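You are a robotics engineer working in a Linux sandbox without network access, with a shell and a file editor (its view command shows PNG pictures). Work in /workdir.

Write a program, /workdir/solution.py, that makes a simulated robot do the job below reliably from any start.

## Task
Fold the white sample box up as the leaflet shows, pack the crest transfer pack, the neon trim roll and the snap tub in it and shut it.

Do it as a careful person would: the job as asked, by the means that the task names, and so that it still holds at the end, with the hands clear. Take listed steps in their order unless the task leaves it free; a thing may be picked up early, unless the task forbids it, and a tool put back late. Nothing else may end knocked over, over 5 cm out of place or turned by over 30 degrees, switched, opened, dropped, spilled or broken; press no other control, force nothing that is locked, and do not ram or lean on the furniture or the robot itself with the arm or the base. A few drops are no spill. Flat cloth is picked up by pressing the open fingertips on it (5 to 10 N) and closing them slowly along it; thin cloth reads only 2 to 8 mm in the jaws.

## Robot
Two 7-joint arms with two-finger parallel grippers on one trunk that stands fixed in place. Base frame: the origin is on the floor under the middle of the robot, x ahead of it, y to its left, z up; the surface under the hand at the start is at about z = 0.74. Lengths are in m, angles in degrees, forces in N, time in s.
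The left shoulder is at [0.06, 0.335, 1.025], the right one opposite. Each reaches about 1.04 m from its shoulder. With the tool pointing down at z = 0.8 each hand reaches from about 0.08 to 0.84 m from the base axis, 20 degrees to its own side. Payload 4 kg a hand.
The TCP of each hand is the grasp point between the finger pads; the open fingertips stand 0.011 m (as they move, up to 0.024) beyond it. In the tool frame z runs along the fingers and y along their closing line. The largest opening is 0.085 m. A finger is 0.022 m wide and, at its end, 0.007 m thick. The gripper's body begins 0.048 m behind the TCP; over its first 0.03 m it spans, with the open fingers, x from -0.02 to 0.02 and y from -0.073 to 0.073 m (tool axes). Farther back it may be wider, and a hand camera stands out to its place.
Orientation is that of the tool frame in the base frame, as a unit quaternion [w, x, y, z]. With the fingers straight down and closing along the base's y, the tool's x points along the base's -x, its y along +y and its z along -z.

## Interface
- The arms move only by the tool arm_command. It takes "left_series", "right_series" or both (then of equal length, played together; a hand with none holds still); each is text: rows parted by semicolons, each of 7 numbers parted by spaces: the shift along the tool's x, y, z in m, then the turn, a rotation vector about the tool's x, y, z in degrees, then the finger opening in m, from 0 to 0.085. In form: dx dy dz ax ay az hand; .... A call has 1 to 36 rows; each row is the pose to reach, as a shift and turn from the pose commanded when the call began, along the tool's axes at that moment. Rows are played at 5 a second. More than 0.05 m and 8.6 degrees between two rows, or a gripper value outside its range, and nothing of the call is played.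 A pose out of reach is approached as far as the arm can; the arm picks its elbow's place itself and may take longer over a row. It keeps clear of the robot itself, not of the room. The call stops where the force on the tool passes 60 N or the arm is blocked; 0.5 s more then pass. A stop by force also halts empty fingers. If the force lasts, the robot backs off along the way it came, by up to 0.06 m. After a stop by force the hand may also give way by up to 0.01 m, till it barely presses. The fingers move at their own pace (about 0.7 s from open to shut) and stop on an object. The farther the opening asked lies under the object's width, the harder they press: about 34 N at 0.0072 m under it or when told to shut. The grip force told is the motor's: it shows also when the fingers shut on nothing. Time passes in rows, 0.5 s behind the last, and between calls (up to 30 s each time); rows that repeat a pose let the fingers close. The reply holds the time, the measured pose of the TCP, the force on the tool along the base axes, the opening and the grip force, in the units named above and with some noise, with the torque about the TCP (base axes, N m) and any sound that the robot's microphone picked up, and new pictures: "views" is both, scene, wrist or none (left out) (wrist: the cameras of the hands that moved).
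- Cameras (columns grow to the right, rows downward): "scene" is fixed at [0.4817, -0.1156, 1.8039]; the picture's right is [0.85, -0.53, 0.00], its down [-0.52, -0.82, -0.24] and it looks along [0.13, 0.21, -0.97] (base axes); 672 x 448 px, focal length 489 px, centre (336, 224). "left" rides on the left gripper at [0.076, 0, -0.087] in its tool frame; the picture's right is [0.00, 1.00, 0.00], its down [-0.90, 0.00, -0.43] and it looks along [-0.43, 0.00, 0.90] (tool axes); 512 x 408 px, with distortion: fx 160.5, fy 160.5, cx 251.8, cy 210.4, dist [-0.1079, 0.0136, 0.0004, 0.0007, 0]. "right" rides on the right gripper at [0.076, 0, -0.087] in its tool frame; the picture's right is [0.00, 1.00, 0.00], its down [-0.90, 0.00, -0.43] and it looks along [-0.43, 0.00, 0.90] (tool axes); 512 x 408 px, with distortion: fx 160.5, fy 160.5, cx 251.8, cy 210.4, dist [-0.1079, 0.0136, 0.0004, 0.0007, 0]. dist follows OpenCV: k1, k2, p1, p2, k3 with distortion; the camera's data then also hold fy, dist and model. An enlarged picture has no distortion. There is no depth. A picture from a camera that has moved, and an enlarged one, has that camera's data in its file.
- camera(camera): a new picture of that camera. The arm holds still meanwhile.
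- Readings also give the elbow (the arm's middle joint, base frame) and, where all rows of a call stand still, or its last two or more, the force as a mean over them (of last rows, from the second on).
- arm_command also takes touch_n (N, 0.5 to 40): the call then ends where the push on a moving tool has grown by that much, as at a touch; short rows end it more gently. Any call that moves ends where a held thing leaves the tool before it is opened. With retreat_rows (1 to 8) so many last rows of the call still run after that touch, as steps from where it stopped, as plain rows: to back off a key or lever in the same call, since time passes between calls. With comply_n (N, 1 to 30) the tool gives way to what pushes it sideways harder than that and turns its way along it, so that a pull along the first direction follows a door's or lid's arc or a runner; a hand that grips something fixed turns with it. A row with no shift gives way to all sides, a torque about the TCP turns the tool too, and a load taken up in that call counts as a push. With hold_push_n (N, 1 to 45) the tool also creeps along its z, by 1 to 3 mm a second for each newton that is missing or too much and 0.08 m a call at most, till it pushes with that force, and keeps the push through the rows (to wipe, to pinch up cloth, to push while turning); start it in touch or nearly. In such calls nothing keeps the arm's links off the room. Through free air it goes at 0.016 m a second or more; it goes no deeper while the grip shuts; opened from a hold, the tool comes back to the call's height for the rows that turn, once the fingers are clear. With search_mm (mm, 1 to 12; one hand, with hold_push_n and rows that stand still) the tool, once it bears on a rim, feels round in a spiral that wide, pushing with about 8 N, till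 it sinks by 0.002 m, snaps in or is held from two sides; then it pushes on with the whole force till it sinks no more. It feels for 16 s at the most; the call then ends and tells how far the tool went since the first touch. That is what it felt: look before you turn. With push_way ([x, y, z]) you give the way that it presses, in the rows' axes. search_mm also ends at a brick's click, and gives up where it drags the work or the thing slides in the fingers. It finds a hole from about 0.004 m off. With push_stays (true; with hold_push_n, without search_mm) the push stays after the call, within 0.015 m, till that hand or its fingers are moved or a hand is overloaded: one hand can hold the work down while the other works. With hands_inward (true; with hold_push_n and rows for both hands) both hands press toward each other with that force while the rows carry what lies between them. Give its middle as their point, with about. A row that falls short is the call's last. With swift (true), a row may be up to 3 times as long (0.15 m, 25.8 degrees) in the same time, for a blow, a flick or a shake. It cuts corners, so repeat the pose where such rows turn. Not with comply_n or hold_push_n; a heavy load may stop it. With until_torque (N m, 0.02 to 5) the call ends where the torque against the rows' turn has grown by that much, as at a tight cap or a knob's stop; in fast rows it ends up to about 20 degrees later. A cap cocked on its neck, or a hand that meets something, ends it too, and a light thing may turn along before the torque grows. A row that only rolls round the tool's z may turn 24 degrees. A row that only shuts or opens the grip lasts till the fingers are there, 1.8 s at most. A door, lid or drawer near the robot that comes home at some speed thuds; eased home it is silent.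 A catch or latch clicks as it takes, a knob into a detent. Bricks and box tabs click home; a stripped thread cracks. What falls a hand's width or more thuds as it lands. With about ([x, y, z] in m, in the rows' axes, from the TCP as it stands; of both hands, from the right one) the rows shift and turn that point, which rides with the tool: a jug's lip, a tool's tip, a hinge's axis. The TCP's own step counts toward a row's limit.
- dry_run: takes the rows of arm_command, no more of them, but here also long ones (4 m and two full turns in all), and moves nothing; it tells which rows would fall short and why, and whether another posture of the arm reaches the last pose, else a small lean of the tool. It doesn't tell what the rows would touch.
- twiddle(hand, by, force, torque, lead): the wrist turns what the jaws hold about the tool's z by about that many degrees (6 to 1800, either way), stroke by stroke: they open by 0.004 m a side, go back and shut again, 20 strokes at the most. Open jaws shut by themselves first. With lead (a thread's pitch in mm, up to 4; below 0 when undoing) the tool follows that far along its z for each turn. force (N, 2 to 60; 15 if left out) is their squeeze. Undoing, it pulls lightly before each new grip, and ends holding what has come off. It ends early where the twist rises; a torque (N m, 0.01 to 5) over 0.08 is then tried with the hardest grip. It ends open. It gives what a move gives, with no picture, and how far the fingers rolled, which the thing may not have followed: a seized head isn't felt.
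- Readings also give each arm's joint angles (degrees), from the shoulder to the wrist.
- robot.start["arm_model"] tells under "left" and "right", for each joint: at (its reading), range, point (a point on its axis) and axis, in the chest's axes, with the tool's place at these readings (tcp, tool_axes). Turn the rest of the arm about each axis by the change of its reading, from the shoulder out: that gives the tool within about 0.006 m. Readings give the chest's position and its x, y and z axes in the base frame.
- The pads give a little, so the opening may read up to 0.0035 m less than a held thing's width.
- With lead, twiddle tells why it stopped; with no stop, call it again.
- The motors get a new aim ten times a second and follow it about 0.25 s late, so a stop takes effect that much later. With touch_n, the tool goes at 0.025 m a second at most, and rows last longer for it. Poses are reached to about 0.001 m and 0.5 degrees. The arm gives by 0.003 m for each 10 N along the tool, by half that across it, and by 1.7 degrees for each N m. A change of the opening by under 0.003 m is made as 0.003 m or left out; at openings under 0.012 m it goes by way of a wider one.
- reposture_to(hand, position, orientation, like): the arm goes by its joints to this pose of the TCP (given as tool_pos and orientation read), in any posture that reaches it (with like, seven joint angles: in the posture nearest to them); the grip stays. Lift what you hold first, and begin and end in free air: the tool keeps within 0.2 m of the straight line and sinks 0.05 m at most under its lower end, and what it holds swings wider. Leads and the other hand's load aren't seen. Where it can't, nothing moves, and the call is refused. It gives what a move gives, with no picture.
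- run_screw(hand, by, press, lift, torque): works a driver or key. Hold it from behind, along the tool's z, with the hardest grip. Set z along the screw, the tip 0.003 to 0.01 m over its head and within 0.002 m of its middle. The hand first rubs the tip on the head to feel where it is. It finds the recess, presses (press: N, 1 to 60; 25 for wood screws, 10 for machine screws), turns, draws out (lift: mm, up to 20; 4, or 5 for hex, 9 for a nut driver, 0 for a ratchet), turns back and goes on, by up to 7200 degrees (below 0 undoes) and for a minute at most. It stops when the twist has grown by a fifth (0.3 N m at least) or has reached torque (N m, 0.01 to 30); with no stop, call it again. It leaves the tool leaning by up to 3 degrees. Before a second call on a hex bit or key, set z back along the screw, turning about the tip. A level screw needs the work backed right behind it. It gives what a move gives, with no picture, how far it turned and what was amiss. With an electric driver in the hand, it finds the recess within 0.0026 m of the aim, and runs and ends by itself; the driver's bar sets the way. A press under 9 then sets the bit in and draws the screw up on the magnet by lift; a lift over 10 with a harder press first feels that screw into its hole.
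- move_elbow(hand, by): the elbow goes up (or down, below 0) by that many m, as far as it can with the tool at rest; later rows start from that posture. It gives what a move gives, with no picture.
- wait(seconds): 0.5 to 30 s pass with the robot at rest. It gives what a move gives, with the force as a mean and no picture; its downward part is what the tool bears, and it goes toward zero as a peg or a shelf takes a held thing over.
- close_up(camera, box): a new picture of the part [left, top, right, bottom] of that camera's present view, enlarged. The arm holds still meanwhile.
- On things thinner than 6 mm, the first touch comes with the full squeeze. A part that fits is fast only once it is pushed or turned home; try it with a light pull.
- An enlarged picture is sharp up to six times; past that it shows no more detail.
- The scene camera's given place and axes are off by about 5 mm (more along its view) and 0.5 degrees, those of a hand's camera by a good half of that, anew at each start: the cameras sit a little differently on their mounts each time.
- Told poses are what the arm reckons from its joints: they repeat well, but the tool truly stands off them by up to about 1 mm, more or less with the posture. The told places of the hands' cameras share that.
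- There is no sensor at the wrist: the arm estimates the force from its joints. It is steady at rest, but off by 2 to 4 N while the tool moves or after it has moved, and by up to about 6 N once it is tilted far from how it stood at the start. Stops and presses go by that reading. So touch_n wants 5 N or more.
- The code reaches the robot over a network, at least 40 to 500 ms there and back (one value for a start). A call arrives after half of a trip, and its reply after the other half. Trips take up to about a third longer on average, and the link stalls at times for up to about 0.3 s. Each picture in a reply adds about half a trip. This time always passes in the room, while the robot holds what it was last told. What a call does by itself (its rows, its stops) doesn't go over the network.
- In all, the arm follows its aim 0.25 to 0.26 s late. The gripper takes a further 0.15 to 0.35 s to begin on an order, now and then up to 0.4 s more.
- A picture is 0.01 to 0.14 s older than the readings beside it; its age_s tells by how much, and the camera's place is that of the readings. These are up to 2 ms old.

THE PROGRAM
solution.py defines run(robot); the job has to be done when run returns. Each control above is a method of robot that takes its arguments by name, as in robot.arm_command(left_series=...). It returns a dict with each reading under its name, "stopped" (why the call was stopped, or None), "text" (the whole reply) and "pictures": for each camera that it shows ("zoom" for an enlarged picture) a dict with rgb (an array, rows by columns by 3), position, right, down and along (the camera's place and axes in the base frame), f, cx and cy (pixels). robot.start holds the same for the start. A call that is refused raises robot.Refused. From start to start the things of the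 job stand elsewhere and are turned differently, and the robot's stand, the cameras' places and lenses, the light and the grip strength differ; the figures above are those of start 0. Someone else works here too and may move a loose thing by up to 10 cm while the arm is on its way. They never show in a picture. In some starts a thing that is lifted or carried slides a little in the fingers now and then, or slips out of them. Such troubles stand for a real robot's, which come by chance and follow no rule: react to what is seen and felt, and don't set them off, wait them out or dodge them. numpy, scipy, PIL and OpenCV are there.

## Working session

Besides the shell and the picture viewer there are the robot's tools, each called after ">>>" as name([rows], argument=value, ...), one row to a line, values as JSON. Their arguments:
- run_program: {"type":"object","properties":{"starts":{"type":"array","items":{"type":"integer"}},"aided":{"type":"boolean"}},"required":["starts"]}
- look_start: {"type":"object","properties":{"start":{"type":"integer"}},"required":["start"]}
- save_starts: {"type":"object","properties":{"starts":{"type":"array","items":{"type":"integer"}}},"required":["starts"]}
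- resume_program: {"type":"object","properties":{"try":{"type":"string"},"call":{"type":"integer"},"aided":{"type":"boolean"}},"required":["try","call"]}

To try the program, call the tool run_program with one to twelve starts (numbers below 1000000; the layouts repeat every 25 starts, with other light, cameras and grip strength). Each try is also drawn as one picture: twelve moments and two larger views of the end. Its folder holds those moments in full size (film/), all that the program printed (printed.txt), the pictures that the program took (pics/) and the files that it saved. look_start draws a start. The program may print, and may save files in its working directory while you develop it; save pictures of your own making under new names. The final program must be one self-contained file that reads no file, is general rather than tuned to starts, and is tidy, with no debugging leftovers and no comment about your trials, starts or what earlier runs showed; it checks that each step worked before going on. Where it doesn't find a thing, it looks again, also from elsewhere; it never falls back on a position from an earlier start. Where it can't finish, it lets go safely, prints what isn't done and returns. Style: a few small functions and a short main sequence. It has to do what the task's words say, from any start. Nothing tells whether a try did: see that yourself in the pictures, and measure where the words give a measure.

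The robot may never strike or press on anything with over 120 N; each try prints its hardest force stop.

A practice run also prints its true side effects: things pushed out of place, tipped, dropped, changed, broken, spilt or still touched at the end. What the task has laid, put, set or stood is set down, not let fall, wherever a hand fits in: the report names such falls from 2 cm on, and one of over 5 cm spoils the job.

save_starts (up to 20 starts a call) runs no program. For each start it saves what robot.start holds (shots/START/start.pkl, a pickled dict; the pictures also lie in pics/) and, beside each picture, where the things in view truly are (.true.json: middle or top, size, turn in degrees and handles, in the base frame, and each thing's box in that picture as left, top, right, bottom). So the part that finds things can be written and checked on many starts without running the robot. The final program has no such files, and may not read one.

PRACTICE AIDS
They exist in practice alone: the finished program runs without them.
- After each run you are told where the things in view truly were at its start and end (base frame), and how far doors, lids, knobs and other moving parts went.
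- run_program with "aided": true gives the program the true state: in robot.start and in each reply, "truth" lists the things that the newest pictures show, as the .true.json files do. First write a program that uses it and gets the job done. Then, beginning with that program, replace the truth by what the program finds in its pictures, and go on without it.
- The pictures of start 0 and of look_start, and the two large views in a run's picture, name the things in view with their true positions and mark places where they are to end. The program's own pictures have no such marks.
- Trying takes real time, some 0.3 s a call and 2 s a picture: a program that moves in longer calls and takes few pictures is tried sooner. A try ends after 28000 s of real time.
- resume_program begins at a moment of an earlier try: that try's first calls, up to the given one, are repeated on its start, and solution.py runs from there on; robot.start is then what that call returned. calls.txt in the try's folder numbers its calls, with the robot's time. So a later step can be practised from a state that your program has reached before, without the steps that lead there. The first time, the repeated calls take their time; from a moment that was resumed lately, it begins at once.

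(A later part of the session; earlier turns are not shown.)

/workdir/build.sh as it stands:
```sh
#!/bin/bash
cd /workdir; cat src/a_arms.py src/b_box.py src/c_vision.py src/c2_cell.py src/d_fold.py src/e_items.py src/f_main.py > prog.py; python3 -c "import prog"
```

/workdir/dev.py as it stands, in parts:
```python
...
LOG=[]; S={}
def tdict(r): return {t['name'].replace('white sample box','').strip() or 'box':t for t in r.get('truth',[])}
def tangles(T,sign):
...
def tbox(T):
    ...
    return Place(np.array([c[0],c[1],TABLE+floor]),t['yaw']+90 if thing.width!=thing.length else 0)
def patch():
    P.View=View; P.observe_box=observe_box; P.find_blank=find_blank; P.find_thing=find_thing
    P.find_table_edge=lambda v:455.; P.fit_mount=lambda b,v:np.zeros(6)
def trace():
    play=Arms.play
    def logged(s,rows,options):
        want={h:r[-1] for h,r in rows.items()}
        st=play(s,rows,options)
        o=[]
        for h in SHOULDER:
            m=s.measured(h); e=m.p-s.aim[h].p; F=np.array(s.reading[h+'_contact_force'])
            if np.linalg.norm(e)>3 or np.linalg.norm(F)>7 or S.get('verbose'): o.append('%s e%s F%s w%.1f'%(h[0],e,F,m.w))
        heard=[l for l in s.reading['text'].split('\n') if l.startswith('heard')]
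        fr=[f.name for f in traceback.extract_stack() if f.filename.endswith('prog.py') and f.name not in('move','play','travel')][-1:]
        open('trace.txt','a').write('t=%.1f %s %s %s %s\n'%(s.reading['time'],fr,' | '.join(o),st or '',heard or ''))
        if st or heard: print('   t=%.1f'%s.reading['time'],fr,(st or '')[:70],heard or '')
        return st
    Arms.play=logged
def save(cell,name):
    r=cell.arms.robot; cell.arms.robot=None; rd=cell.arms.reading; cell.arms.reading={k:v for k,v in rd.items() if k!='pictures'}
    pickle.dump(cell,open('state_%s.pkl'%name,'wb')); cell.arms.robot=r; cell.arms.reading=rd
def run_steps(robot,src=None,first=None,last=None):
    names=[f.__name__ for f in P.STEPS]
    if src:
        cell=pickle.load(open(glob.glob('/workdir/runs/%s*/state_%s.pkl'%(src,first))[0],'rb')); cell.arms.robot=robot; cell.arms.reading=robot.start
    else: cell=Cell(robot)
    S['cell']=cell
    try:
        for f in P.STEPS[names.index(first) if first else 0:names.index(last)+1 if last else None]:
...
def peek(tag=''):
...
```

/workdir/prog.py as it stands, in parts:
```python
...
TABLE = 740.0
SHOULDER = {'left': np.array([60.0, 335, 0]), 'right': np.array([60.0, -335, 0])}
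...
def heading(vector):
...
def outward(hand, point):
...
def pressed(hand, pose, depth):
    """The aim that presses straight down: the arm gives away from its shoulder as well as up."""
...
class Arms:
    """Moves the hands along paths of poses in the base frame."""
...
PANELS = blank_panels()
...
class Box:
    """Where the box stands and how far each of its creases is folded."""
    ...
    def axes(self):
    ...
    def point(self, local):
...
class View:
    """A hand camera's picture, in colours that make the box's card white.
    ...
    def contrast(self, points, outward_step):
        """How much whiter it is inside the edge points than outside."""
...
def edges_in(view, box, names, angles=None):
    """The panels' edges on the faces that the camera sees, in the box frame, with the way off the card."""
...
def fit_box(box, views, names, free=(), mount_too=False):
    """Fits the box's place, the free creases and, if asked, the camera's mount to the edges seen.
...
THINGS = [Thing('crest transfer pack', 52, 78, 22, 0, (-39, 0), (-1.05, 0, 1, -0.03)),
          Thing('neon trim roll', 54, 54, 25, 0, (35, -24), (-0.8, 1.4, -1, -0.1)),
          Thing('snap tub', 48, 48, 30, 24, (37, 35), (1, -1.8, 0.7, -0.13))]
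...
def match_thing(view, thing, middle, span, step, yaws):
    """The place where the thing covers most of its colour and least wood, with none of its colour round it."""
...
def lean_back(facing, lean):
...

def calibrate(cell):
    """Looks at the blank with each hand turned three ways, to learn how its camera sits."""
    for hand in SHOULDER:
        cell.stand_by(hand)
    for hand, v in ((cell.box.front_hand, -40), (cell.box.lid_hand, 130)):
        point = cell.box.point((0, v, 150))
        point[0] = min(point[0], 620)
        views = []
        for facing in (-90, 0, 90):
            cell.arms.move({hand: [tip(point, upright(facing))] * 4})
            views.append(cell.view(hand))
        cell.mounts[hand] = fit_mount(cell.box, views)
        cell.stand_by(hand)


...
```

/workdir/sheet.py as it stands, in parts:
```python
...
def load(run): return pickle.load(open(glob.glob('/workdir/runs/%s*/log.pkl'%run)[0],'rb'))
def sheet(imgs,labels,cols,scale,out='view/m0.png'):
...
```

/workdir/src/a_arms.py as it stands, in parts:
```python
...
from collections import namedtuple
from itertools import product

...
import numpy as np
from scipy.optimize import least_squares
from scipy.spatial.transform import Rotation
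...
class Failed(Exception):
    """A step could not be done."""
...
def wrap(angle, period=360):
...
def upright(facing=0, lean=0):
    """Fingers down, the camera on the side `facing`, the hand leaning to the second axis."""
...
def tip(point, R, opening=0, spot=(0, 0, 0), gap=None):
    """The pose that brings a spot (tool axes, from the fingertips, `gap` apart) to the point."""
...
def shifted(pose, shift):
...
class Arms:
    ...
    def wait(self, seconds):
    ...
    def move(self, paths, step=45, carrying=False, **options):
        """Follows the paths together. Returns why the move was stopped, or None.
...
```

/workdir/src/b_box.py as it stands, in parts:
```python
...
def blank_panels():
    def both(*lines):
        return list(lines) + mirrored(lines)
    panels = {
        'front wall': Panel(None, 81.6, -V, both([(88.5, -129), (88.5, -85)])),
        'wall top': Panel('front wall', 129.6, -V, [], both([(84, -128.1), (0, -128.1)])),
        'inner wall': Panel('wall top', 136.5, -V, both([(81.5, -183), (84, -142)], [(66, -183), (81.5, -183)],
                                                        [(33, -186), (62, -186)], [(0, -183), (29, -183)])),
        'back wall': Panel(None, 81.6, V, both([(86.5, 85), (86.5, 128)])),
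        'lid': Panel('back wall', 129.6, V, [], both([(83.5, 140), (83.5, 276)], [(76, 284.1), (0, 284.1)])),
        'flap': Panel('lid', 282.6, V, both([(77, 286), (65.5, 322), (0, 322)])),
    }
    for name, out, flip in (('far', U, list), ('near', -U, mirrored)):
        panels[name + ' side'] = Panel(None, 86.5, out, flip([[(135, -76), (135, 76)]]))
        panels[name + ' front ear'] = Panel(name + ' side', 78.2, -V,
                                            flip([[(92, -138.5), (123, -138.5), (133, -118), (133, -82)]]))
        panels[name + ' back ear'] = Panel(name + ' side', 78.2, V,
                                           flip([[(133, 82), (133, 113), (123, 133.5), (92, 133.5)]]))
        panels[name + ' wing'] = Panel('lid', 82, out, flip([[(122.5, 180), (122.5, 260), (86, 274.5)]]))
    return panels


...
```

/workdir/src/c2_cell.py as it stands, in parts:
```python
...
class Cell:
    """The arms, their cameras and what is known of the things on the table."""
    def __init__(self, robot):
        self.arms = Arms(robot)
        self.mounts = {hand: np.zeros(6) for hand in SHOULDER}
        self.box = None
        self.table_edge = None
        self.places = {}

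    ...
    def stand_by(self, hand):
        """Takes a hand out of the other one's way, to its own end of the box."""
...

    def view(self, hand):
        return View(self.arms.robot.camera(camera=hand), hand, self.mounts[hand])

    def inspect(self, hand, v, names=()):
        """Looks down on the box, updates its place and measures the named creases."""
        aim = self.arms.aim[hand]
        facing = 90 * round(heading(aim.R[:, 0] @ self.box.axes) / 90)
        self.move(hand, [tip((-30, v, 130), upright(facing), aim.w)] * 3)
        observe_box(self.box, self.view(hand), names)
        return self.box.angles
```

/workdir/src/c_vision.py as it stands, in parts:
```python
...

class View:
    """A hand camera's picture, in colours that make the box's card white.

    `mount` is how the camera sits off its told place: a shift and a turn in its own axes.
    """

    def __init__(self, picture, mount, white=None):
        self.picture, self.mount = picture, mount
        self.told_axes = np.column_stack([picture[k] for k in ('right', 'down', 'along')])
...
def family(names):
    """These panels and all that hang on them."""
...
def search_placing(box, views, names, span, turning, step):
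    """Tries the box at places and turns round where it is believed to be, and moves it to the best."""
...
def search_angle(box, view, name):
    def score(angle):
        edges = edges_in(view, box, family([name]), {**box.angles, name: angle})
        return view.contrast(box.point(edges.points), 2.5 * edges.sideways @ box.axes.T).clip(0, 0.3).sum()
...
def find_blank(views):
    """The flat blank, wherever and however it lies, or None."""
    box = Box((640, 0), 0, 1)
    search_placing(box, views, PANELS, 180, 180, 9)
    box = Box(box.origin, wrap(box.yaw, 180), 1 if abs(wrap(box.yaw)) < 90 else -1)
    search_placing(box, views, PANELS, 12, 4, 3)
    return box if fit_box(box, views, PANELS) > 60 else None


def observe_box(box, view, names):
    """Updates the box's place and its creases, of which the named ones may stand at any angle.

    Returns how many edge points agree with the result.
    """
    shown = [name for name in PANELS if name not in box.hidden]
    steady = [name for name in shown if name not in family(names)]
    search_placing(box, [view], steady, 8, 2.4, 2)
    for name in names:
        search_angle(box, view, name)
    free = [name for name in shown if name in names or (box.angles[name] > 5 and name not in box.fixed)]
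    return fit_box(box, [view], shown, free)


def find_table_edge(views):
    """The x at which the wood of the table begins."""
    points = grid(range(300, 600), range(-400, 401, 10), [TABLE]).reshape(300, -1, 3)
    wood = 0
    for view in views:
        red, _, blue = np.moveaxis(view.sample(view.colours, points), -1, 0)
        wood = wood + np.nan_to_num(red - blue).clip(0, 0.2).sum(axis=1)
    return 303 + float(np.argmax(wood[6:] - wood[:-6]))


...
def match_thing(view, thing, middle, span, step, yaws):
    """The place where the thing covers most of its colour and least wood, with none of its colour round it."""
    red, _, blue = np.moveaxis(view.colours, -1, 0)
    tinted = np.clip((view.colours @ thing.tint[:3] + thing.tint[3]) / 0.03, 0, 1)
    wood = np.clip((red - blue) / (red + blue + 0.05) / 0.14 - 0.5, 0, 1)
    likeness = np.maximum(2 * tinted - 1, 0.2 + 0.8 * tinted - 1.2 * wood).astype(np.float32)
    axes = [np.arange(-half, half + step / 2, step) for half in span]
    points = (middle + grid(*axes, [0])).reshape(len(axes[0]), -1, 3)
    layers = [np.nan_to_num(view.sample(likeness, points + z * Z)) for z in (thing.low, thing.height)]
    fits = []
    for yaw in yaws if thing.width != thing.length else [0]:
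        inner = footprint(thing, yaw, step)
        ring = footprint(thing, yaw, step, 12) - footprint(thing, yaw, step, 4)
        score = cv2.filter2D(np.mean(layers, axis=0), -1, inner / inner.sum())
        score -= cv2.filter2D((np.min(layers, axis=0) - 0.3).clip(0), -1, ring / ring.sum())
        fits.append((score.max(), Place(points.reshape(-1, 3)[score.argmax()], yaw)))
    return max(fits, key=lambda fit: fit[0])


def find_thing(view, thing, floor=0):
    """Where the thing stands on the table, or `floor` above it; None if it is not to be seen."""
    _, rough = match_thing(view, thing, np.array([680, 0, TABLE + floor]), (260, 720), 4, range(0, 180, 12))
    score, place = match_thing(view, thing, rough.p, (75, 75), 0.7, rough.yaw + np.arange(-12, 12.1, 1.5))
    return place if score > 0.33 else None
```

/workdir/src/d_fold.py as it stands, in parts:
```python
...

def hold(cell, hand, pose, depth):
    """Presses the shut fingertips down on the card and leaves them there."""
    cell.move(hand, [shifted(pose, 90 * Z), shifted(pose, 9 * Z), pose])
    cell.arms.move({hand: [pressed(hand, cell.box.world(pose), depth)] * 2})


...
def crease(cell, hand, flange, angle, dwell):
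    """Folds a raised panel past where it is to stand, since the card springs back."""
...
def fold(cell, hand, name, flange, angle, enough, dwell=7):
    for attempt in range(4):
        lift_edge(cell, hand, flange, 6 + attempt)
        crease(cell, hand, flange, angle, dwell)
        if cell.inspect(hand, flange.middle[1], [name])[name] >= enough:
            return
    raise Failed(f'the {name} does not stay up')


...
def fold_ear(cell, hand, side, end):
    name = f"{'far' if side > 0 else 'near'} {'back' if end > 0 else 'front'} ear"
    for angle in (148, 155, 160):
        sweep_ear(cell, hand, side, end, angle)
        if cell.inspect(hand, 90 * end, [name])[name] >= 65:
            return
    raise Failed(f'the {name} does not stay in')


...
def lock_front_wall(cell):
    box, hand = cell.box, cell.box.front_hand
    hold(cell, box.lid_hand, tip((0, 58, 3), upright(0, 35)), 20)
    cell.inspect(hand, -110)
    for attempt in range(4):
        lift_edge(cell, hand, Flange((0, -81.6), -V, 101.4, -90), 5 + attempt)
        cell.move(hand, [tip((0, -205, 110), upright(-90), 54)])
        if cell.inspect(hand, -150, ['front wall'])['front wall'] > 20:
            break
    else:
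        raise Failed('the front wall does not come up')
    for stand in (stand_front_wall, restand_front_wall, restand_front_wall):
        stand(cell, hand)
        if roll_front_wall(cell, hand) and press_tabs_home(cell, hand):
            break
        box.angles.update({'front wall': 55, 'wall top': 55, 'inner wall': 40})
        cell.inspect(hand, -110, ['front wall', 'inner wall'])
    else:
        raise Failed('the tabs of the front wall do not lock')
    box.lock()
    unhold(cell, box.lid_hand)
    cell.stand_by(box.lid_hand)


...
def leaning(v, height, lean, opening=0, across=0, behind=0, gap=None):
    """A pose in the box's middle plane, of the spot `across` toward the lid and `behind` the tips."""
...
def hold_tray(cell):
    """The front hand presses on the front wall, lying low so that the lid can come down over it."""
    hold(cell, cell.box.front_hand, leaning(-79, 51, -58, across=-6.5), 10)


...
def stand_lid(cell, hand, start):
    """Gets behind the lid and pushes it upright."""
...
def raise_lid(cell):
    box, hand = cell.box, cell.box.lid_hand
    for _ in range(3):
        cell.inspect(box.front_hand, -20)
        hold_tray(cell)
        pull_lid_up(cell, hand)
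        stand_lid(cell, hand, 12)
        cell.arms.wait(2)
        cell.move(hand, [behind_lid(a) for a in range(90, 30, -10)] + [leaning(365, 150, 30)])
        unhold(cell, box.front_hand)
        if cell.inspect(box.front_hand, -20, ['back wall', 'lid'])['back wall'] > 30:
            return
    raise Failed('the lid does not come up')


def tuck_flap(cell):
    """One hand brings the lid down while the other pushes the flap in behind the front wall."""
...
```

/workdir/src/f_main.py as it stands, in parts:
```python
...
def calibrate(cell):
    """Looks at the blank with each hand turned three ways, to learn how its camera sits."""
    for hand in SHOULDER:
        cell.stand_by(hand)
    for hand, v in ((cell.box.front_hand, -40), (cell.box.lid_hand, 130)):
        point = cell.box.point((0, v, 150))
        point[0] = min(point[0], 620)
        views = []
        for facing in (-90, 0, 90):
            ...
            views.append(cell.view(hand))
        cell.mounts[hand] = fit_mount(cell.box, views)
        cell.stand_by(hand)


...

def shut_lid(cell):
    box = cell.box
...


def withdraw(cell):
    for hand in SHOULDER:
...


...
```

```bash
cd /workdir && python3 - <<'EOF'
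from sheet import load,sheet
from prog import *
L=load('029')+load('040'); white={e['hand']:View(e['pic'],np.zeros(6)).white for e in L[:2]}
for i in (1,8,9,36,37,39):
    e=L[i]; v=View(e['pic'],np.zeros(6),white[e['hand']]); th=THINGS[1]; t=e['T'][th.name]
    s,r=match_thing(v,th,np.array([680,0,TABLE]),(260,720),4,[0]); s2,r2=match_thing(v,th,np.array([*1000*np.array(t['centre'][:2]),TABLE]),(75,75),.7,[0])
    print(i,round(s,2),r.p,round(s2,2),r2.p,t['centre'])
# residual per model line on flat views
import collections
R=collections.defaultdict(list)
for h in white:
    vs=[View(e['pic'],np.zeros(6),white[h]) for e in L if e['stage']=='calibrate' and e['hand']==h]
    box=Box((612,-28),-17,1); fit_box(box,vs,PANELS,mount_too=True)
    for v in vs:
        ed=edges_in(v,box,PANELS); pts=box.point(ed.points); sw=ed.sideways@box.axes.T; sh=np.arange(-4,4.1,.1)
        c=v.contrast(pts+sh[:,None,None]*sw,1.6*sw)
        for k in range(len(pts)):
            if c[:,k].max()>.3: R[(ed.panel[k],int(round(heading(ed.sideways[k]))))].append(sh[c[:,k].argmax()])
print(' '.join('%s@%d:%.1f(%d)'%(*k,np.median(x),len(x)) for k,x in R.items()))
EOF
```

```text
1 0.28 [ 572. -280.  740.] 0.29 [ 573.3 -278.8  740. ] [0.572, -0.278, 0.752]
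8 0.29 [ 572. -280.  740.] 0.33 [ 573.3 -278.1  740. ] [0.572, -0.278, 0.752]
9 0.3 [ 568. -320.  740.] 0.33 [ 566.6 -321.1  740. ] [0.566, -0.321, 0.752]
36 0.31 [ 568. -320.  740.] 0.34 [ 565.9 -321.1  740. ] [0.566, -0.321, 0.752]
37 0.28 [552. -80. 740.] 0.27 [550.4 -77.1 740. ] [0.589, -0.077, 0.755]
39 0.41 [588. -76. 740.] 0.44 [588.2 -75.7 740. ] [0.589, -0.077, 0.755]
front wall@0:-1.1(13) front wall@180:-1.1(5) inner wall@-177:-0.1(25) back wall@0:-0.3(31) back wall@180:-0.4(27) flap@18:0.1(20) flap@90:0.3(57) far side@0:-0.1(122) far back ear@0:0.1(24) far back ear@26:0.1(18) far back ear@90:0.0(23) far wing@0:-0.1(61) far wing@68:0.3(22) near side@180:-0.2(114) near front ear@180:-0.1(19) near front ear@-154:0.4(7) near front ear@-90:0.6(17) near back ear@90:-0.1(20) near back ear@154:-0.2(13) near back ear@180:0.0(17) near wing@180:-0.2(43) inner wall@-3:-0.2(19) inner wall@-90:0.1(69) flap@162:-0.1(15) far front ear@-90:0.3(16) far front ear@-26:0.2(12) far front ear@0:0.1(20) near wing@112:0.3(18)
```

```bash
cd /workdir && python3 - <<'EOF'
def sub(f,*pairs):
    s=open(f).read()
    for a,b in pairs:
        assert a in s,(f,a)
        s=s.replace(a,b)
    open(f,'w').write(s)
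sub('src/a_arms.py',("from scipy.optimize","from scipy.ndimage import binary_fill_holes\nfrom scipy.optimize"))
sub('src/b_box.py',("[(88.5, -129), (88.5, -85)]","[(87.5, -129), (87.5, -85)]"))
sub('src/c_vision.py',
("    wood = np.clip((red","    tinted[binary_fill_holes(tinted > 0.5)] = 1\n    wood = np.clip((red"),
("score > 0.33","score > 0.45"),
("    return box if fit_box","    return box if fit_box"),
("def find_table_edge",'''def seen_share(box, view, name):
    """The share of a panel's edges that show where they should."""
    edges = edges_in(view, box, [name])
    return np.mean(view.contrast(box.point(edges.points), 2.5 * edges.sideways @ box.axes.T) > 0.15)


def find_table_edge'''))
s=open('src/c2_cell.py').read()
a=s.index('    def view(self')
s=s[:a]+'''    def view(self, hand):
        view = View(self.arms.robot.camera(camera=hand)['pictures'][hand], self.mounts[hand], self.whites.get(hand))
        self.whites[hand] = view.white
        return view

    def look_down(self, hand, v, height=130):
        self.move(hand, [tip((-55, v, height), upright())] * 4)
        return self.view(hand)

    def inspect(self, hand, v, name=None, height=130):
        """Looks down on the box and updates its place. Returns the angle of the named crease."""
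        observe_box(self.box, self.look_down(hand, v, height), [name] if name else [])
        return self.box.angles.get(name)
'''
s=s.replace("        self.box = None\n","        self.whites = {}\n        self.box = None\n")
open('src/c2_cell.py','w').write(s)
sub('src/d_fold.py',
("cell.inspect(hand, flange.middle[1], [name])[name]","cell.inspect(hand, flange.middle[1], name)"),
("cell.inspect(hand, 90 * end, [name])[name]","cell.inspect(hand, 90 * end, name)"),
("cell.inspect(hand, -150, ['front wall'])['front wall']","cell.inspect(hand, -210, 'front wall')"),
("cell.inspect(hand, -110, ['front wall', 'inner wall'])","cell.inspect(hand, -110)"),
("        cell.move(hand, [tip((0, -205, 110), upright(-90), 54)])\n","        cell.move(hand, [tip((0, -205, 110), upright(-90), 40)])\n"),
("""        if cell.inspect(box.front_hand, -20, ['back wall', 'lid'])['back wall'] > 30:""","""        box.angles['lid'] = 4
        if cell.inspect(box.front_hand, -10, 'back wall', 170) > 30:"""),
("""    hold(cell, cell.box.front_hand, leaning(-79, 51, -58, across=-6.5), 10)""",
"""    hand, pose = cell.box.front_hand, leaning(-79, 51, -58, across=-6.5)
    cell.move(hand, [shifted(pose, (0, -90, 70)), shifted(pose, (0, -30, 12))])
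    hold(cell, hand, pose, 10, approach=9)"""),
("""def hold(cell, hand, pose, depth):""","""def hold(cell, hand, pose, depth, approach=90):"""),
("[shifted(pose, 90 * Z), shifted(pose, 9 * Z), pose]","[shifted(pose, approach * Z), shifted(pose, 9 * Z), pose]"),
)
s=open('src/f_main.py').read()
a=s.index('def shut_lid'); b=s.index('def withdraw')
s=s[:a]+'''def lid_is_shut(cell):
    """Seen from the front, the lid lies level between the walls and none of the things shows."""
    box = deepcopy(cell.box)
    box.angles.update({'back wall': 88, 'lid': 93})
    box.fixed = box.fixed + ['back wall']
    box.hidden = [name for name in PANELS if name not in ('wall top', 'far side', 'near side', 'lid')]
    view = cell.look_down(box.front_hand, -190)
    observe_box(box, view, ['lid'])
    cell.box.origin, cell.box.yaw = box.origin, box.yaw
    return box.angles['lid'] > 86 and seen_share(box, view, 'lid') > 0.75


def shut_lid(cell):
    box = cell.box
    start = cell.inspect(box.front_hand, -10, 'back wall', 170) - 2
    box.angles.update({'back wall': 70, 'lid': 40})
    for _ in range(3):
        hold_tray(cell)
        stand_lid(cell, box.lid_hand, start)
        tuck_flap(cell)
        cell.stand_by(box.lid_hand)
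        cell.arms.wait(5)
        if lid_is_shut(cell):
            return
    raise Failed('the lid does not stay shut')


'''+s[b:]
s=s.replace("        cell.mounts[hand] = fit_mount(cell.box, views)\n","        search_placing(cell.box, views, PANELS, 8, 2.4, 2)\n        fit_box(cell.box, views, PANELS, mount_too=True)\n        cell.mounts[hand] = views[0].mount\n")
open('src/f_main.py','w').write(s)
sub('src/a_arms.py',("from itertools","from copy import deepcopy\nfrom itertools"))
sub('src/c_vision.py',("    steady = [name for name in shown if name not in family(names)]","    steady = [name for name in shown if name not in family(names)]"),
("        edges = edges_in(view, box, family([name]), {**box.angles, name: angle})","        edges = edges_in(view, box, [n for n in family([name]) if n not in box.hidden], {**box.angles, name: angle})"))
# harness: vision drives, truth is only logged
s=open('dev.py').read()
a=s.index('class View'); b=s.index('def trace')
s=s[:a]+'''def patch():
    ob,ft,fb=P.observe_box,P.find_thing,P.find_blank
    def view(c,hand):
        r=c.arms.robot.camera(camera=hand); T=tdict(r)
        if 'truth' in r: T={**tdict(c.arms.robot.camera(camera='scene')),**T}
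        v=View(r['pictures'][hand],c.mounts[hand],c.whites.get(hand)); c.whites[hand]=v.white; v.T=T
        v.entry=dict(stage=S['stage'],hand=hand,time=c.arms.reading['time'],pic=r['pictures'][hand],T=T,names=None,mount=c.mounts[hand],white=v.white,prior=deepcopy(c.box))
        LOG.append(v.entry)
        for th in THINGS:
            if th.name in T:
                p=1000*np.array(T[th.name]['centre']); q=S.get(th.name)
                if q is not None and np.linalg.norm(p-q)>4: print('   TRUE MOVE',th.name,q,'->',p,'tilt',T[th.name]['tilt'])
                S[th.name]=p
        return v
    def observe(box,v,names,*a,**k):
        v.entry.update(names=list(names),prior=deepcopy(box)); n=ob(box,v,names,*a,**k); v.entry['result']=deepcopy(box)
        o='   seen t=%.0f %s n=%s %.1f,%.1f,%.1f'%(v.entry['time'],v.entry['hand'][0],n,*box.origin[:2],box.yaw)
        if 'box' in v.T:
            c,yaw,sign=tbox(v.T); A=tangles(v.T,sign)
            o+=' err %.1f,%.1f,%.1f '%(*(box.origin-c)[:2],box.yaw-yaw)+' '.join('%s%s %.0f/%.0f'%('*'*(k in names),''.join(w[0] for w in k.split())+'g'*('wing' in k),box.angles[k],A[k]) for k in PANELS if k in A and (k in names or abs(box.angles[k]-A[k])>5 and 'ear' not in k))
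        else: o+=' '+' '.join('%s=%.0f'%(k,box.angles[k]) for k in names)
        print(o); return n
    def thing(v,th,*a,**k):
        p=ft(v,th,*a,**k); t=v.T.get(th.name)
        if p is not None: print('   %s t=%.0f'%(th.name.split()[-1],v.entry['time']),p.p[:2],'%.0f'%p.yaw,*(('err',p.p[:2]-1000*np.array(t['centre'][:2]),'%.0f'%wrap(p.yaw-t['yaw']-90,180)*(th.width!=th.length)) if t else ()))
        return p
    Cell.view=view; P.observe_box=observe; P.find_thing=thing
'''+s[b:]
open('dev.py','w').write(s)
EOF
./build.sh
cat > solution.py <<'EOF'
import sys; sys.path.insert(0,'/workdir')
from dev import *
def run(robot):
    patch(); trace()
    run_steps(robot)
EOF
python3 vt_start.py "range(0,20,3)"
```

```text
 0 0.0s None e457 | 0.80:-3,6,2° 0.69:3,-4,4° | 0.94:-3,-3 0.91:2,-2 | 0.84:-5,1 0.88:-1,0
 3 0.0s None e455 | 0.23:- 0.49:2,8,6° | 0.86:-3,2 0.35:- | 0.99:-1,3 1.00:-0,3
 6 0.0s None e457 | 0.57:-1,-2,-5° 0.43:- | 0.70:-3,5 0.72:0,-1 | 0.98:-1,10 0.99:1,-0
 9 0.0s None e456 | 0.72:-5,-0,4° 0.50:-4,-2,6° | 0.90:1,-1 0.89:-1,-0 | 0.99:-1,1 0.98:-5,1
12 0.0s None e452 | 0.68:-5,-6,2° 0.28:- | 0.76:-8,-6 0.85:1,-5 | 0.99:-8,-4 1.00:-1,-5
15 0.0s None e457 | 0.70:0,-2,-0° 0.54:4,-2,-5° | 0.90:-1,-3 0.91:5,-6 | 0.84:-1,-2 0.81:3,-6
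18 0.0s None e456 | 0.50:-0,2,2° 0.50:-2,-15,-2° | 0.81:-1,-1 0.20:- | 0.99:-3,1 0.97:-3,-4
```

>>> run_program(starts=[19,13], aided=true)

```text
start 19: the program ran to its end; ended at 240 s after 112 calls; force stops 0; side effects: sample box is still touched; picture: runs/041_start19/film.png
truly, at the start (base frame, m): white sample box middle [0.659, 0.009, 0.741], turned 152.0 degrees; crest transfer pack middle [0.546, 0.398, 0.751], turned 75.0 degrees; white sample box inside top [0.658, 0.008, 0.743], turned 152.0 degrees; neon trim roll middle [0.514, -0.371, 0.752], turned 144.0 degrees; snap tub middle [0.637, -0.307, 0.755], turned -153.0 degrees; white sample box right front ear middle [0.612, 0.156, 0.741], turned to -0.0 degrees (shut 90.0, open 0.0); white sample box right side middle [0.561, 0.061, 0.741], turned to 0.0 degrees (shut 90.0, open 0.0); white sample box lid flap middle [0.517, -0.258, 0.741], turned to 0.0 degrees (shut 90.0, open 0.0); white sample box front wall middle [0.709, 0.102, 0.741], turned to -0.0 degrees (shut 90.0, open 0.0); white sample box lid middle [0.562, -0.173, 0.741], turned to 0.0 degrees (shut 90.0, open 0.0); white sample box wall top middle [0.721, 0.127, 0.741], turned to -0.0 degrees (shut 90.0, open 0.0); white sample box right back ear middle [0.512, -0.032, 0.741], turned to 0.0 degrees (shut 90.0, open 0.0); white sample box inner wall middle [0.734, 0.15, 0.741], turned to 0.0 degrees (shut 90.0, open 0.0); white sample box left lid wing middle [0.649, -0.223, 0.741], turned to 0.0 degrees (shut 90.0, open 0.0); white sample box right lid wing middle [0.472, -0.129, 0.741], turned to 0.0 degrees (shut 90.0, open 0.0); white sample box back wall middle [0.609, -0.084, 0.741], turned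 to -0.0 degrees (shut 90.0, open 0.0)
truly, at the end (base frame, m): white sample box middle [0.588, 0.048, 0.741], turned 172.0 degrees; crest transfer pack middle [0.546, 0.398, 0.751], turned 75.0 degrees; white sample box inside top [0.588, 0.046, 0.743], turned 172.0 degrees; neon trim roll middle [0.514, -0.371, 0.752], turned 144.0 degrees; snap tub middle [0.633, -0.349, 0.755], turned -153.0 degrees; white sample box back wall middle [0.574, -0.057, 0.741], turned to 0.0 degrees (shut 90.0, open 0.0); white sample box right side middle [0.479, 0.063, 0.742], turned to 0.0 degrees (shut 90.0, open 0.0); white sample box right back ear middle [0.465, -0.042, 0.742], turned to 0.0 degrees (shut 90.0, open 0.0); white sample box left side middle [0.698, 0.033, 0.742], turned to 0.0 degrees (shut 90.0, open 0.0); white sample box left back ear middle [0.684, -0.071, 0.742], turned to 0.0 degrees (shut 90.0, open 0.0); white sample box front wall middle [0.603, 0.153, 0.741], turned to -0.0 degrees (shut 90.0, open 0.0); white sample box lid middle [0.561, -0.157, 0.741], turned to -0.0 degrees (shut 90.0, open 0.0); white sample box right front ear middle [0.493, 0.169, 0.742], turned to 0.0 degrees (shut 90.0, open 0.0); white sample box wall top middle [0.606, 0.18, 0.742], turned to 0.1 degrees (shut 90.0, open 0.0); white sample box right lid wing middle [0.461, -0.146, 0.742], turned to 0.1 degrees (shut 90.0, open 0.0); white sample box left front ear middle [0.712, 0.14, 0.742], turned to 0.0 degrees (shut 90.0, open 0.0)
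truly, parts that move: white sample box right front ear turns from 90 (shut) to 0 (open) degrees: -0 at the start, -0 to -0 on the way, 0 at the end; white sample box right side turns from 90 (shut) to 0 (open) degrees: 0 at the start, 0 to 0 on the way, 0 at the end; white sample box lid flap turns from 90 (shut) to 0 (open) degrees: 0 at the start, 0 to 0.1 on the way, 0.1 at the end; white sample box front wall turns from 90 (shut) to 0 (open) degrees: -0 at the start, -0 to -0 on the way, -0 at the end; white sample box lid turns from 90 (shut) to 0 (open) degrees: 0 at the start, 0 to 0 on the way, -0 at the end; white sample box wall top turns from 90 (shut) to 0 (open) degrees: -0 at the start, -0 to 0.1 on the way, 0.1 at the end; white sample box right back ear turns from 90 (shut) to 0 (open) degrees: 0 at the start, 0 to 0 on the way, 0 at the end; white sample box inner wall turns from 90 (shut) to 0 (open) degrees: 0 at the start, 0 to 0 on the way, -0 at the end
== survey_table t=0.0
   pack t=20 [547.9 398.5] 165 err [1.9 0.5] 0
   roll t=20 [ 511.9 -378.7] 0 err [-2.1 -7.7] 
   tub t=20 [ 635.9 -312.8] 0 err [-1.1 -5.8] 
   pack t=24 [550.5 405.3] 170 err [4.5 7.3] 4
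   tub t=24 [ 641.8 -308.1] 0 err [ 4.8 -1.1] 
== calibrate t=23.5
== place_blank t=62.9
   tub t=65 [ 636.6 -307.4] 0 err [-0.4 -0.4] 
   tub t=67 [ 636.6 -307.4] 0 err [-0.4 -0.4] 
   TRUE MOVE snap tub [ 637. -307.  755.] -> [ 633. -349.  755.] tilt 0
   tub t=80 [ 632.6 -349.5] 0 err [-0.4 -0.5] 
   seen t=85 l n=194 657.8,8.2,-28.4 err -1.2,-0.8,-0.4 
   seen t=98 l n=17 571.8,56.3,-3.7 err -32.2,-2.7,7.3 
   seen t=108 l n=25 563.0,67.6,-1.6 err -31.0,7.6,7.4 
   seen t=117 l n=19 557.2,55.4,-0.1 err -30.8,7.4,7.9 
== fold_sides t=120.0
   seen t=126 l n=11 556.5,54.9,-0.6 err -31.5,6.9,7.4 
   seen t=155 l n=16 557.1,55.1,-0.8 err -30.9,7.1,7.2 *fs 53/0
   seen t=183 l n=11 556.7,55.3,-0.7 err -31.3,7.3,7.3 *fs 0/0
   seen t=211 l n=15 556.4,55.1,-0.7 err -31.6,7.1,7.3 *fs 2/0
   seen t=240 l n=12 558.1,55.6,-0.3 err -29.9,7.6,7.7 *fs 54/0
Traceback (most recent call last):
  File "/workdir/dev.py", line 73, in run_steps
    f(cell)
    ~^^^^^^
  File "/workdir/prog.py", line 627, in fold_sides
    fold(cell, box.front_hand, name, Flange((86.5 * side, -30), side * U, 48.5, 0), 160, 65)
    ~~~~^^^^^^^^^^^^^^^^^^^^^^^^^^^^^^^^^^^^^^^^^^^^^^^^^^^^^^^^^^^^^^^^^^^^^^^^^^^^^^^^^^^^
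  File "/workdir/prog.py", line 596, in fold
    raise Failed(f'the {name} does not stay up')
prog.Failed: the far side does not stay up

start 13: the program ran to its end; ended at 154 s after 88 calls; force stops 0; side effects: none; picture: runs/041_start13/film.png
truly, at the start (base frame, m): white sample box middle [0.614, -0.073, 0.741], turned 20.0 degrees; crest transfer pack middle [0.612, 0.337, 0.751], turned 166.0 degrees; white sample box inside top [0.614, -0.071, 0.743], turned 20.0 degrees; neon trim roll middle [0.753, -0.322, 0.752], turned 47.0 degrees; snap tub middle [0.895, -0.268, 0.755], turned -104.0 degrees; white sample box left front ear middle [0.548, -0.212, 0.741], turned to -0.0 degrees (shut 90.0, open 0.0); white sample box inner wall middle [0.67, -0.223, 0.741], turned to 0.0 degrees (shut 90.0, open 0.0); white sample box wall top middle [0.66, -0.198, 0.741], turned to -0.0 degrees (shut 90.0, open 0.0); white sample box front wall middle [0.651, -0.172, 0.741], turned to -0.0 degrees (shut 90.0, open 0.0); white sample box lid middle [0.543, 0.121, 0.741], turned to -0.0 degrees (shut 90.0, open 0.0); white sample box lid flap middle [0.51, 0.211, 0.741], turned to 0.0 degrees (shut 90.0, open 0.0); white sample box left lid wing middle [0.448, 0.089, 0.741], turned to 0.0 degrees (shut 90.0, open 0.0); white sample box left side middle [0.511, -0.111, 0.741], turned to 0.0 degrees (shut 90.0, open 0.0); white sample box right lid wing middle [0.636, 0.158, 0.741], turned to 0.0 degrees (shut 90.0, open 0.0); white sample box back wall middle [0.578, 0.026, 0.741], turned to -0.0 degrees (shut 90.0, open 0.0); white sample box left back ear middle [0.474, -0.012, 0.741], turned to 0.0 degrees (shut 90.0, open 0.0)
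truly, at the end (base frame, m): white sample box middle [0.575, -0.056, 0.742], turned 4.0 degrees; crest transfer pack middle [0.619, 0.369, 0.751], turned 166.0 degrees; white sample box inside top [0.575, -0.054, 0.743], turned 4.0 degrees; neon trim roll middle [0.753, -0.322, 0.752], turned 47.0 degrees; snap tub middle [0.895, -0.268, 0.755], turned -104.0 degrees; white sample box front wall middle [0.583, -0.161, 0.742], turned to 0.0 degrees (shut 90.0, open 0.0); white sample box lid middle [0.56, 0.15, 0.741], turned to 0.0 degrees (shut 90.0, open 0.0); white sample box wall top middle [0.585, -0.189, 0.742], turned to 0.1 degrees (shut 90.0, open 0.0); white sample box inner wall middle [0.588, -0.216, 0.742], turned to 0.0 degrees (shut 90.0, open 0.0); white sample box lid flap middle [0.553, 0.245, 0.742], turned to 0.0 degrees (shut 90.0, open 0.0); white sample box right lid wing middle [0.66, 0.16, 0.742], turned to 0.1 degrees (shut 90.0, open 0.0); white sample box left front ear middle [0.473, -0.171, 0.742], turned to 0.0 degrees (shut 90.0, open 0.0); white sample box left lid wing middle [0.459, 0.145, 0.742], turned to 0.1 degrees (shut 90.0, open 0.0); white sample box back wall middle [0.567, 0.049, 0.742], turned to -0.0 degrees (shut 90.0, open 0.0); white sample box right front ear middle [0.694, -0.155, 0.742], turned to 0.0 degrees (shut 90.0, open 0.0); white sample box left side middle [0.465, -0.064, 0.742], turned to 0.0 degrees (shut 90.0, open 0.0)
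truly, parts that move: white sample box left front ear turns from 90 (shut) to 0 (open) degrees: -0 at the start, -0 to -0 on the way, 0 at the end; white sample box inner wall turns from 90 (shut) to 0 (open) degrees: 0 at the start, 0 to 0 on the way, 0 at the end; white sample box wall top turns from 90 (shut) to 0 (open) degrees: -0 at the start, -0 to 0.1 on the way, 0.1 at the end; white sample box front wall turns from 90 (shut) to 0 (open) degrees: -0 at the start, -0 to -0 on the way, 0 at the end; white sample box lid turns from 90 (shut) to 0 (open) degrees: -0 at the start, -0 to -0 on the way, 0 at the end; white sample box lid flap turns from 90 (shut) to 0 (open) degrees: 0 at the start, 0 to 0 on the way, 0 at the end; white sample box left lid wing turns from 90 (shut) to 0 (open) degrees: 0 at the start, 0 to 0.1 on the way, 0.1 at the end; white sample box left side turns from 90 (shut) to 0 (open) degrees: 0 at the start, 0 to 0 on the way, 0 at the end
== survey_table t=0.0
   pack t=20 [614.5 336.6] 76 err [ 2.5 -0.4] 0
   roll t=20 [ 762.5 -328.8] 0 err [ 9.5 -6.8] 
   tub t=20 [ 903.9 -270.7] 0 err [ 8.9 -2.7] 
   pack t=24 [614.5 335.9] 81 err [ 2.5 -1.1] 5
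   roll t=24 [ 751.9 -324.8] 0 err [-1.1 -2.8] 
   tub t=24 [ 891.2 -270.7] 0 err [-3.8 -2.7] 
== calibrate t=23.5
== place_blank t=66.1
   pack t=69 [613.8 338.5] 76 err [1.8 1.5] 0
   pack t=72 [614. 338.] 76 err [2. 1.] 0
   TRUE MOVE crest transfer pack [612. 337. 751.] -> [619. 369. 751.] tilt 0
   pack t=86 [620.6 370. ] 76 err [1.6 1. ] 0
   seen t=92 r n=186 613.9,-73.2,20.1 err -0.1,-0.2,0.1 
   seen t=104 r n=203 586.7,-60.2,7.0 err -0.3,-1.2,0.0 
   seen t=115 r n=199 581.1,-58.8,5.6 err 0.1,-0.8,-0.4 
   seen t=125 r n=201 579.0,-58.1,5.1 err 0.0,-1.1,0.1 
   seen t=135 r n=199 576.7,-57.3,4.5 err -0.3,-0.3,-0.5 
   seen t=146 r n=200 575.7,-56.8,4.3 err -0.3,-0.8,0.3 
Traceback (most recent call last):
  File "/workdir/dev.py", line 73, in run_steps
    f(cell)
    ~^^^^^^
  File "/workdir/prog.py", line 1069, in place_blank
    raise Failed('the blank could not be brought within reach')
prog.Failed: the blank could not be brought within reach
```

```bash
cd /workdir && grep -n "drag_blank\|follow" runs/041_start13/trace.txt | cut -c1-170 | head -8; python3 - <<'EOF'
import re
for l in open('/workdir/runs/041_start13/calls.txt'):
    m=re.findall(r'[\d.]+',l)
    if len(m)>1 and 88<float(m[1])<96: print(l.strip())
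EOF
cat > exp_drag.py <<'EOF'
import dev,pickle,glob
from dev import *
def setup(robot,run,origin,yaw):
    dev.patch(); dev.trace()
    c=pickle.load(open(glob.glob('/workdir/runs/%s/state_place_blank.pkl'%run)[0],'rb')); c.arms=Arms(robot)
    c.arms.aim={h:p._replace(w=0) for h,p in c.arms.aim.items()}; c.arms.commanded=dict(c.arms.aim)
    S['cell']=c; S['stage']='x'; c.box.origin=np.array([*origin,740.]); c.box.yaw=yaw
    return c
def drag(cell,goal,spots,depths,over=1.2,step=15):
    box=cell.box
    def fingers(share,height):
        at=Box(box.origin+share*(goal.origin-box.origin),box.yaw*(1-share),box.sign); poses={}
        for hand,spot,d in zip((box.front_hand,box.lid_hand),spots,depths):
            R=lean_back(heading(outward(hand,box.point(spot))),20)
            poses[hand]=pressed(hand,tip(at.point(spot)+max(height,3)*Z,R,spot=(-11,0,0)),d*(height<3))
        return poses
    def follow(stages,**o): cell.arms.move({h:[fingers(*s)[h] for s in stages] for h in SHOULDER},**o)
    follow([(0,110),(0,12)]); follow([(0,0)]*2,step=6); peek('down')
    follow([(s,0) for s in np.linspace(0,over/2,4)[1:]],step=step); peek('half')
    follow([(s,0) for s in np.linspace(over/2,over,4)[1:]],step=step); peek('end')
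    follow([(over,10),(over,110)])
    c,y,s=tbox(tdict(cell.arms.robot.camera(camera='scene'))); box.origin=np.array([*c[:2],740]); box.yaw=y; print('now',c,y)
EOF
cat > solution.py <<'EOF'
import sys; sys.path.insert(0,'/workdir')
from exp_drag import *
def run(robot):
    c=setup(robot,'041_start13',(614,-73),20); goal=Box((553,-55),0,1)
    drag(c,goal,[(78,-80,0),(74,275,0)],(10,6))
    drag(c,goal,[(78,-80,0),(74,275,0)],(10,6))
EOF
```

```text
24:t=96.1 ['follow']   
25:t=97.6 ['follow'] l e[ 1.2 -0.3  8.7] F[-1.6  4.3 16.8] w0.0 | r e[ 2.4 -0.7  7.7] F[-3.8  0.9 13.1] w0.0  
26:t=100.7 ['follow'] l e[-1.4 -3.5  8.6] F[-5.9 -1.6 16.3] w0.0 | r e[6.8 0.1 8.4] F[5.4 0.  9.8] w0.0  
27:t=102.3 ['follow']   
29:t=107.4 ['follow']   
30:t=108.9 ['follow'] l e[1.  0.4 8.7] F[-1.5  2.9 15.1] w0.0 | r e[1.9 0.  7.8] F[-3.2  0.4 13.2] w0.0  
31:t=110.9 ['follow'] l e[-0.  -4.1  8.6] F[-1.7 -1.8 15. ] w0.0 | r e[7.6 0.3 8.4] F[ 6.3  1.7 13. ] w0.0  
32:t=112.6 ['follow']   
46 90.1 s arm_command
47 92.5 s arm_command
48 92.8 s camera
49 93.1 s camera
```

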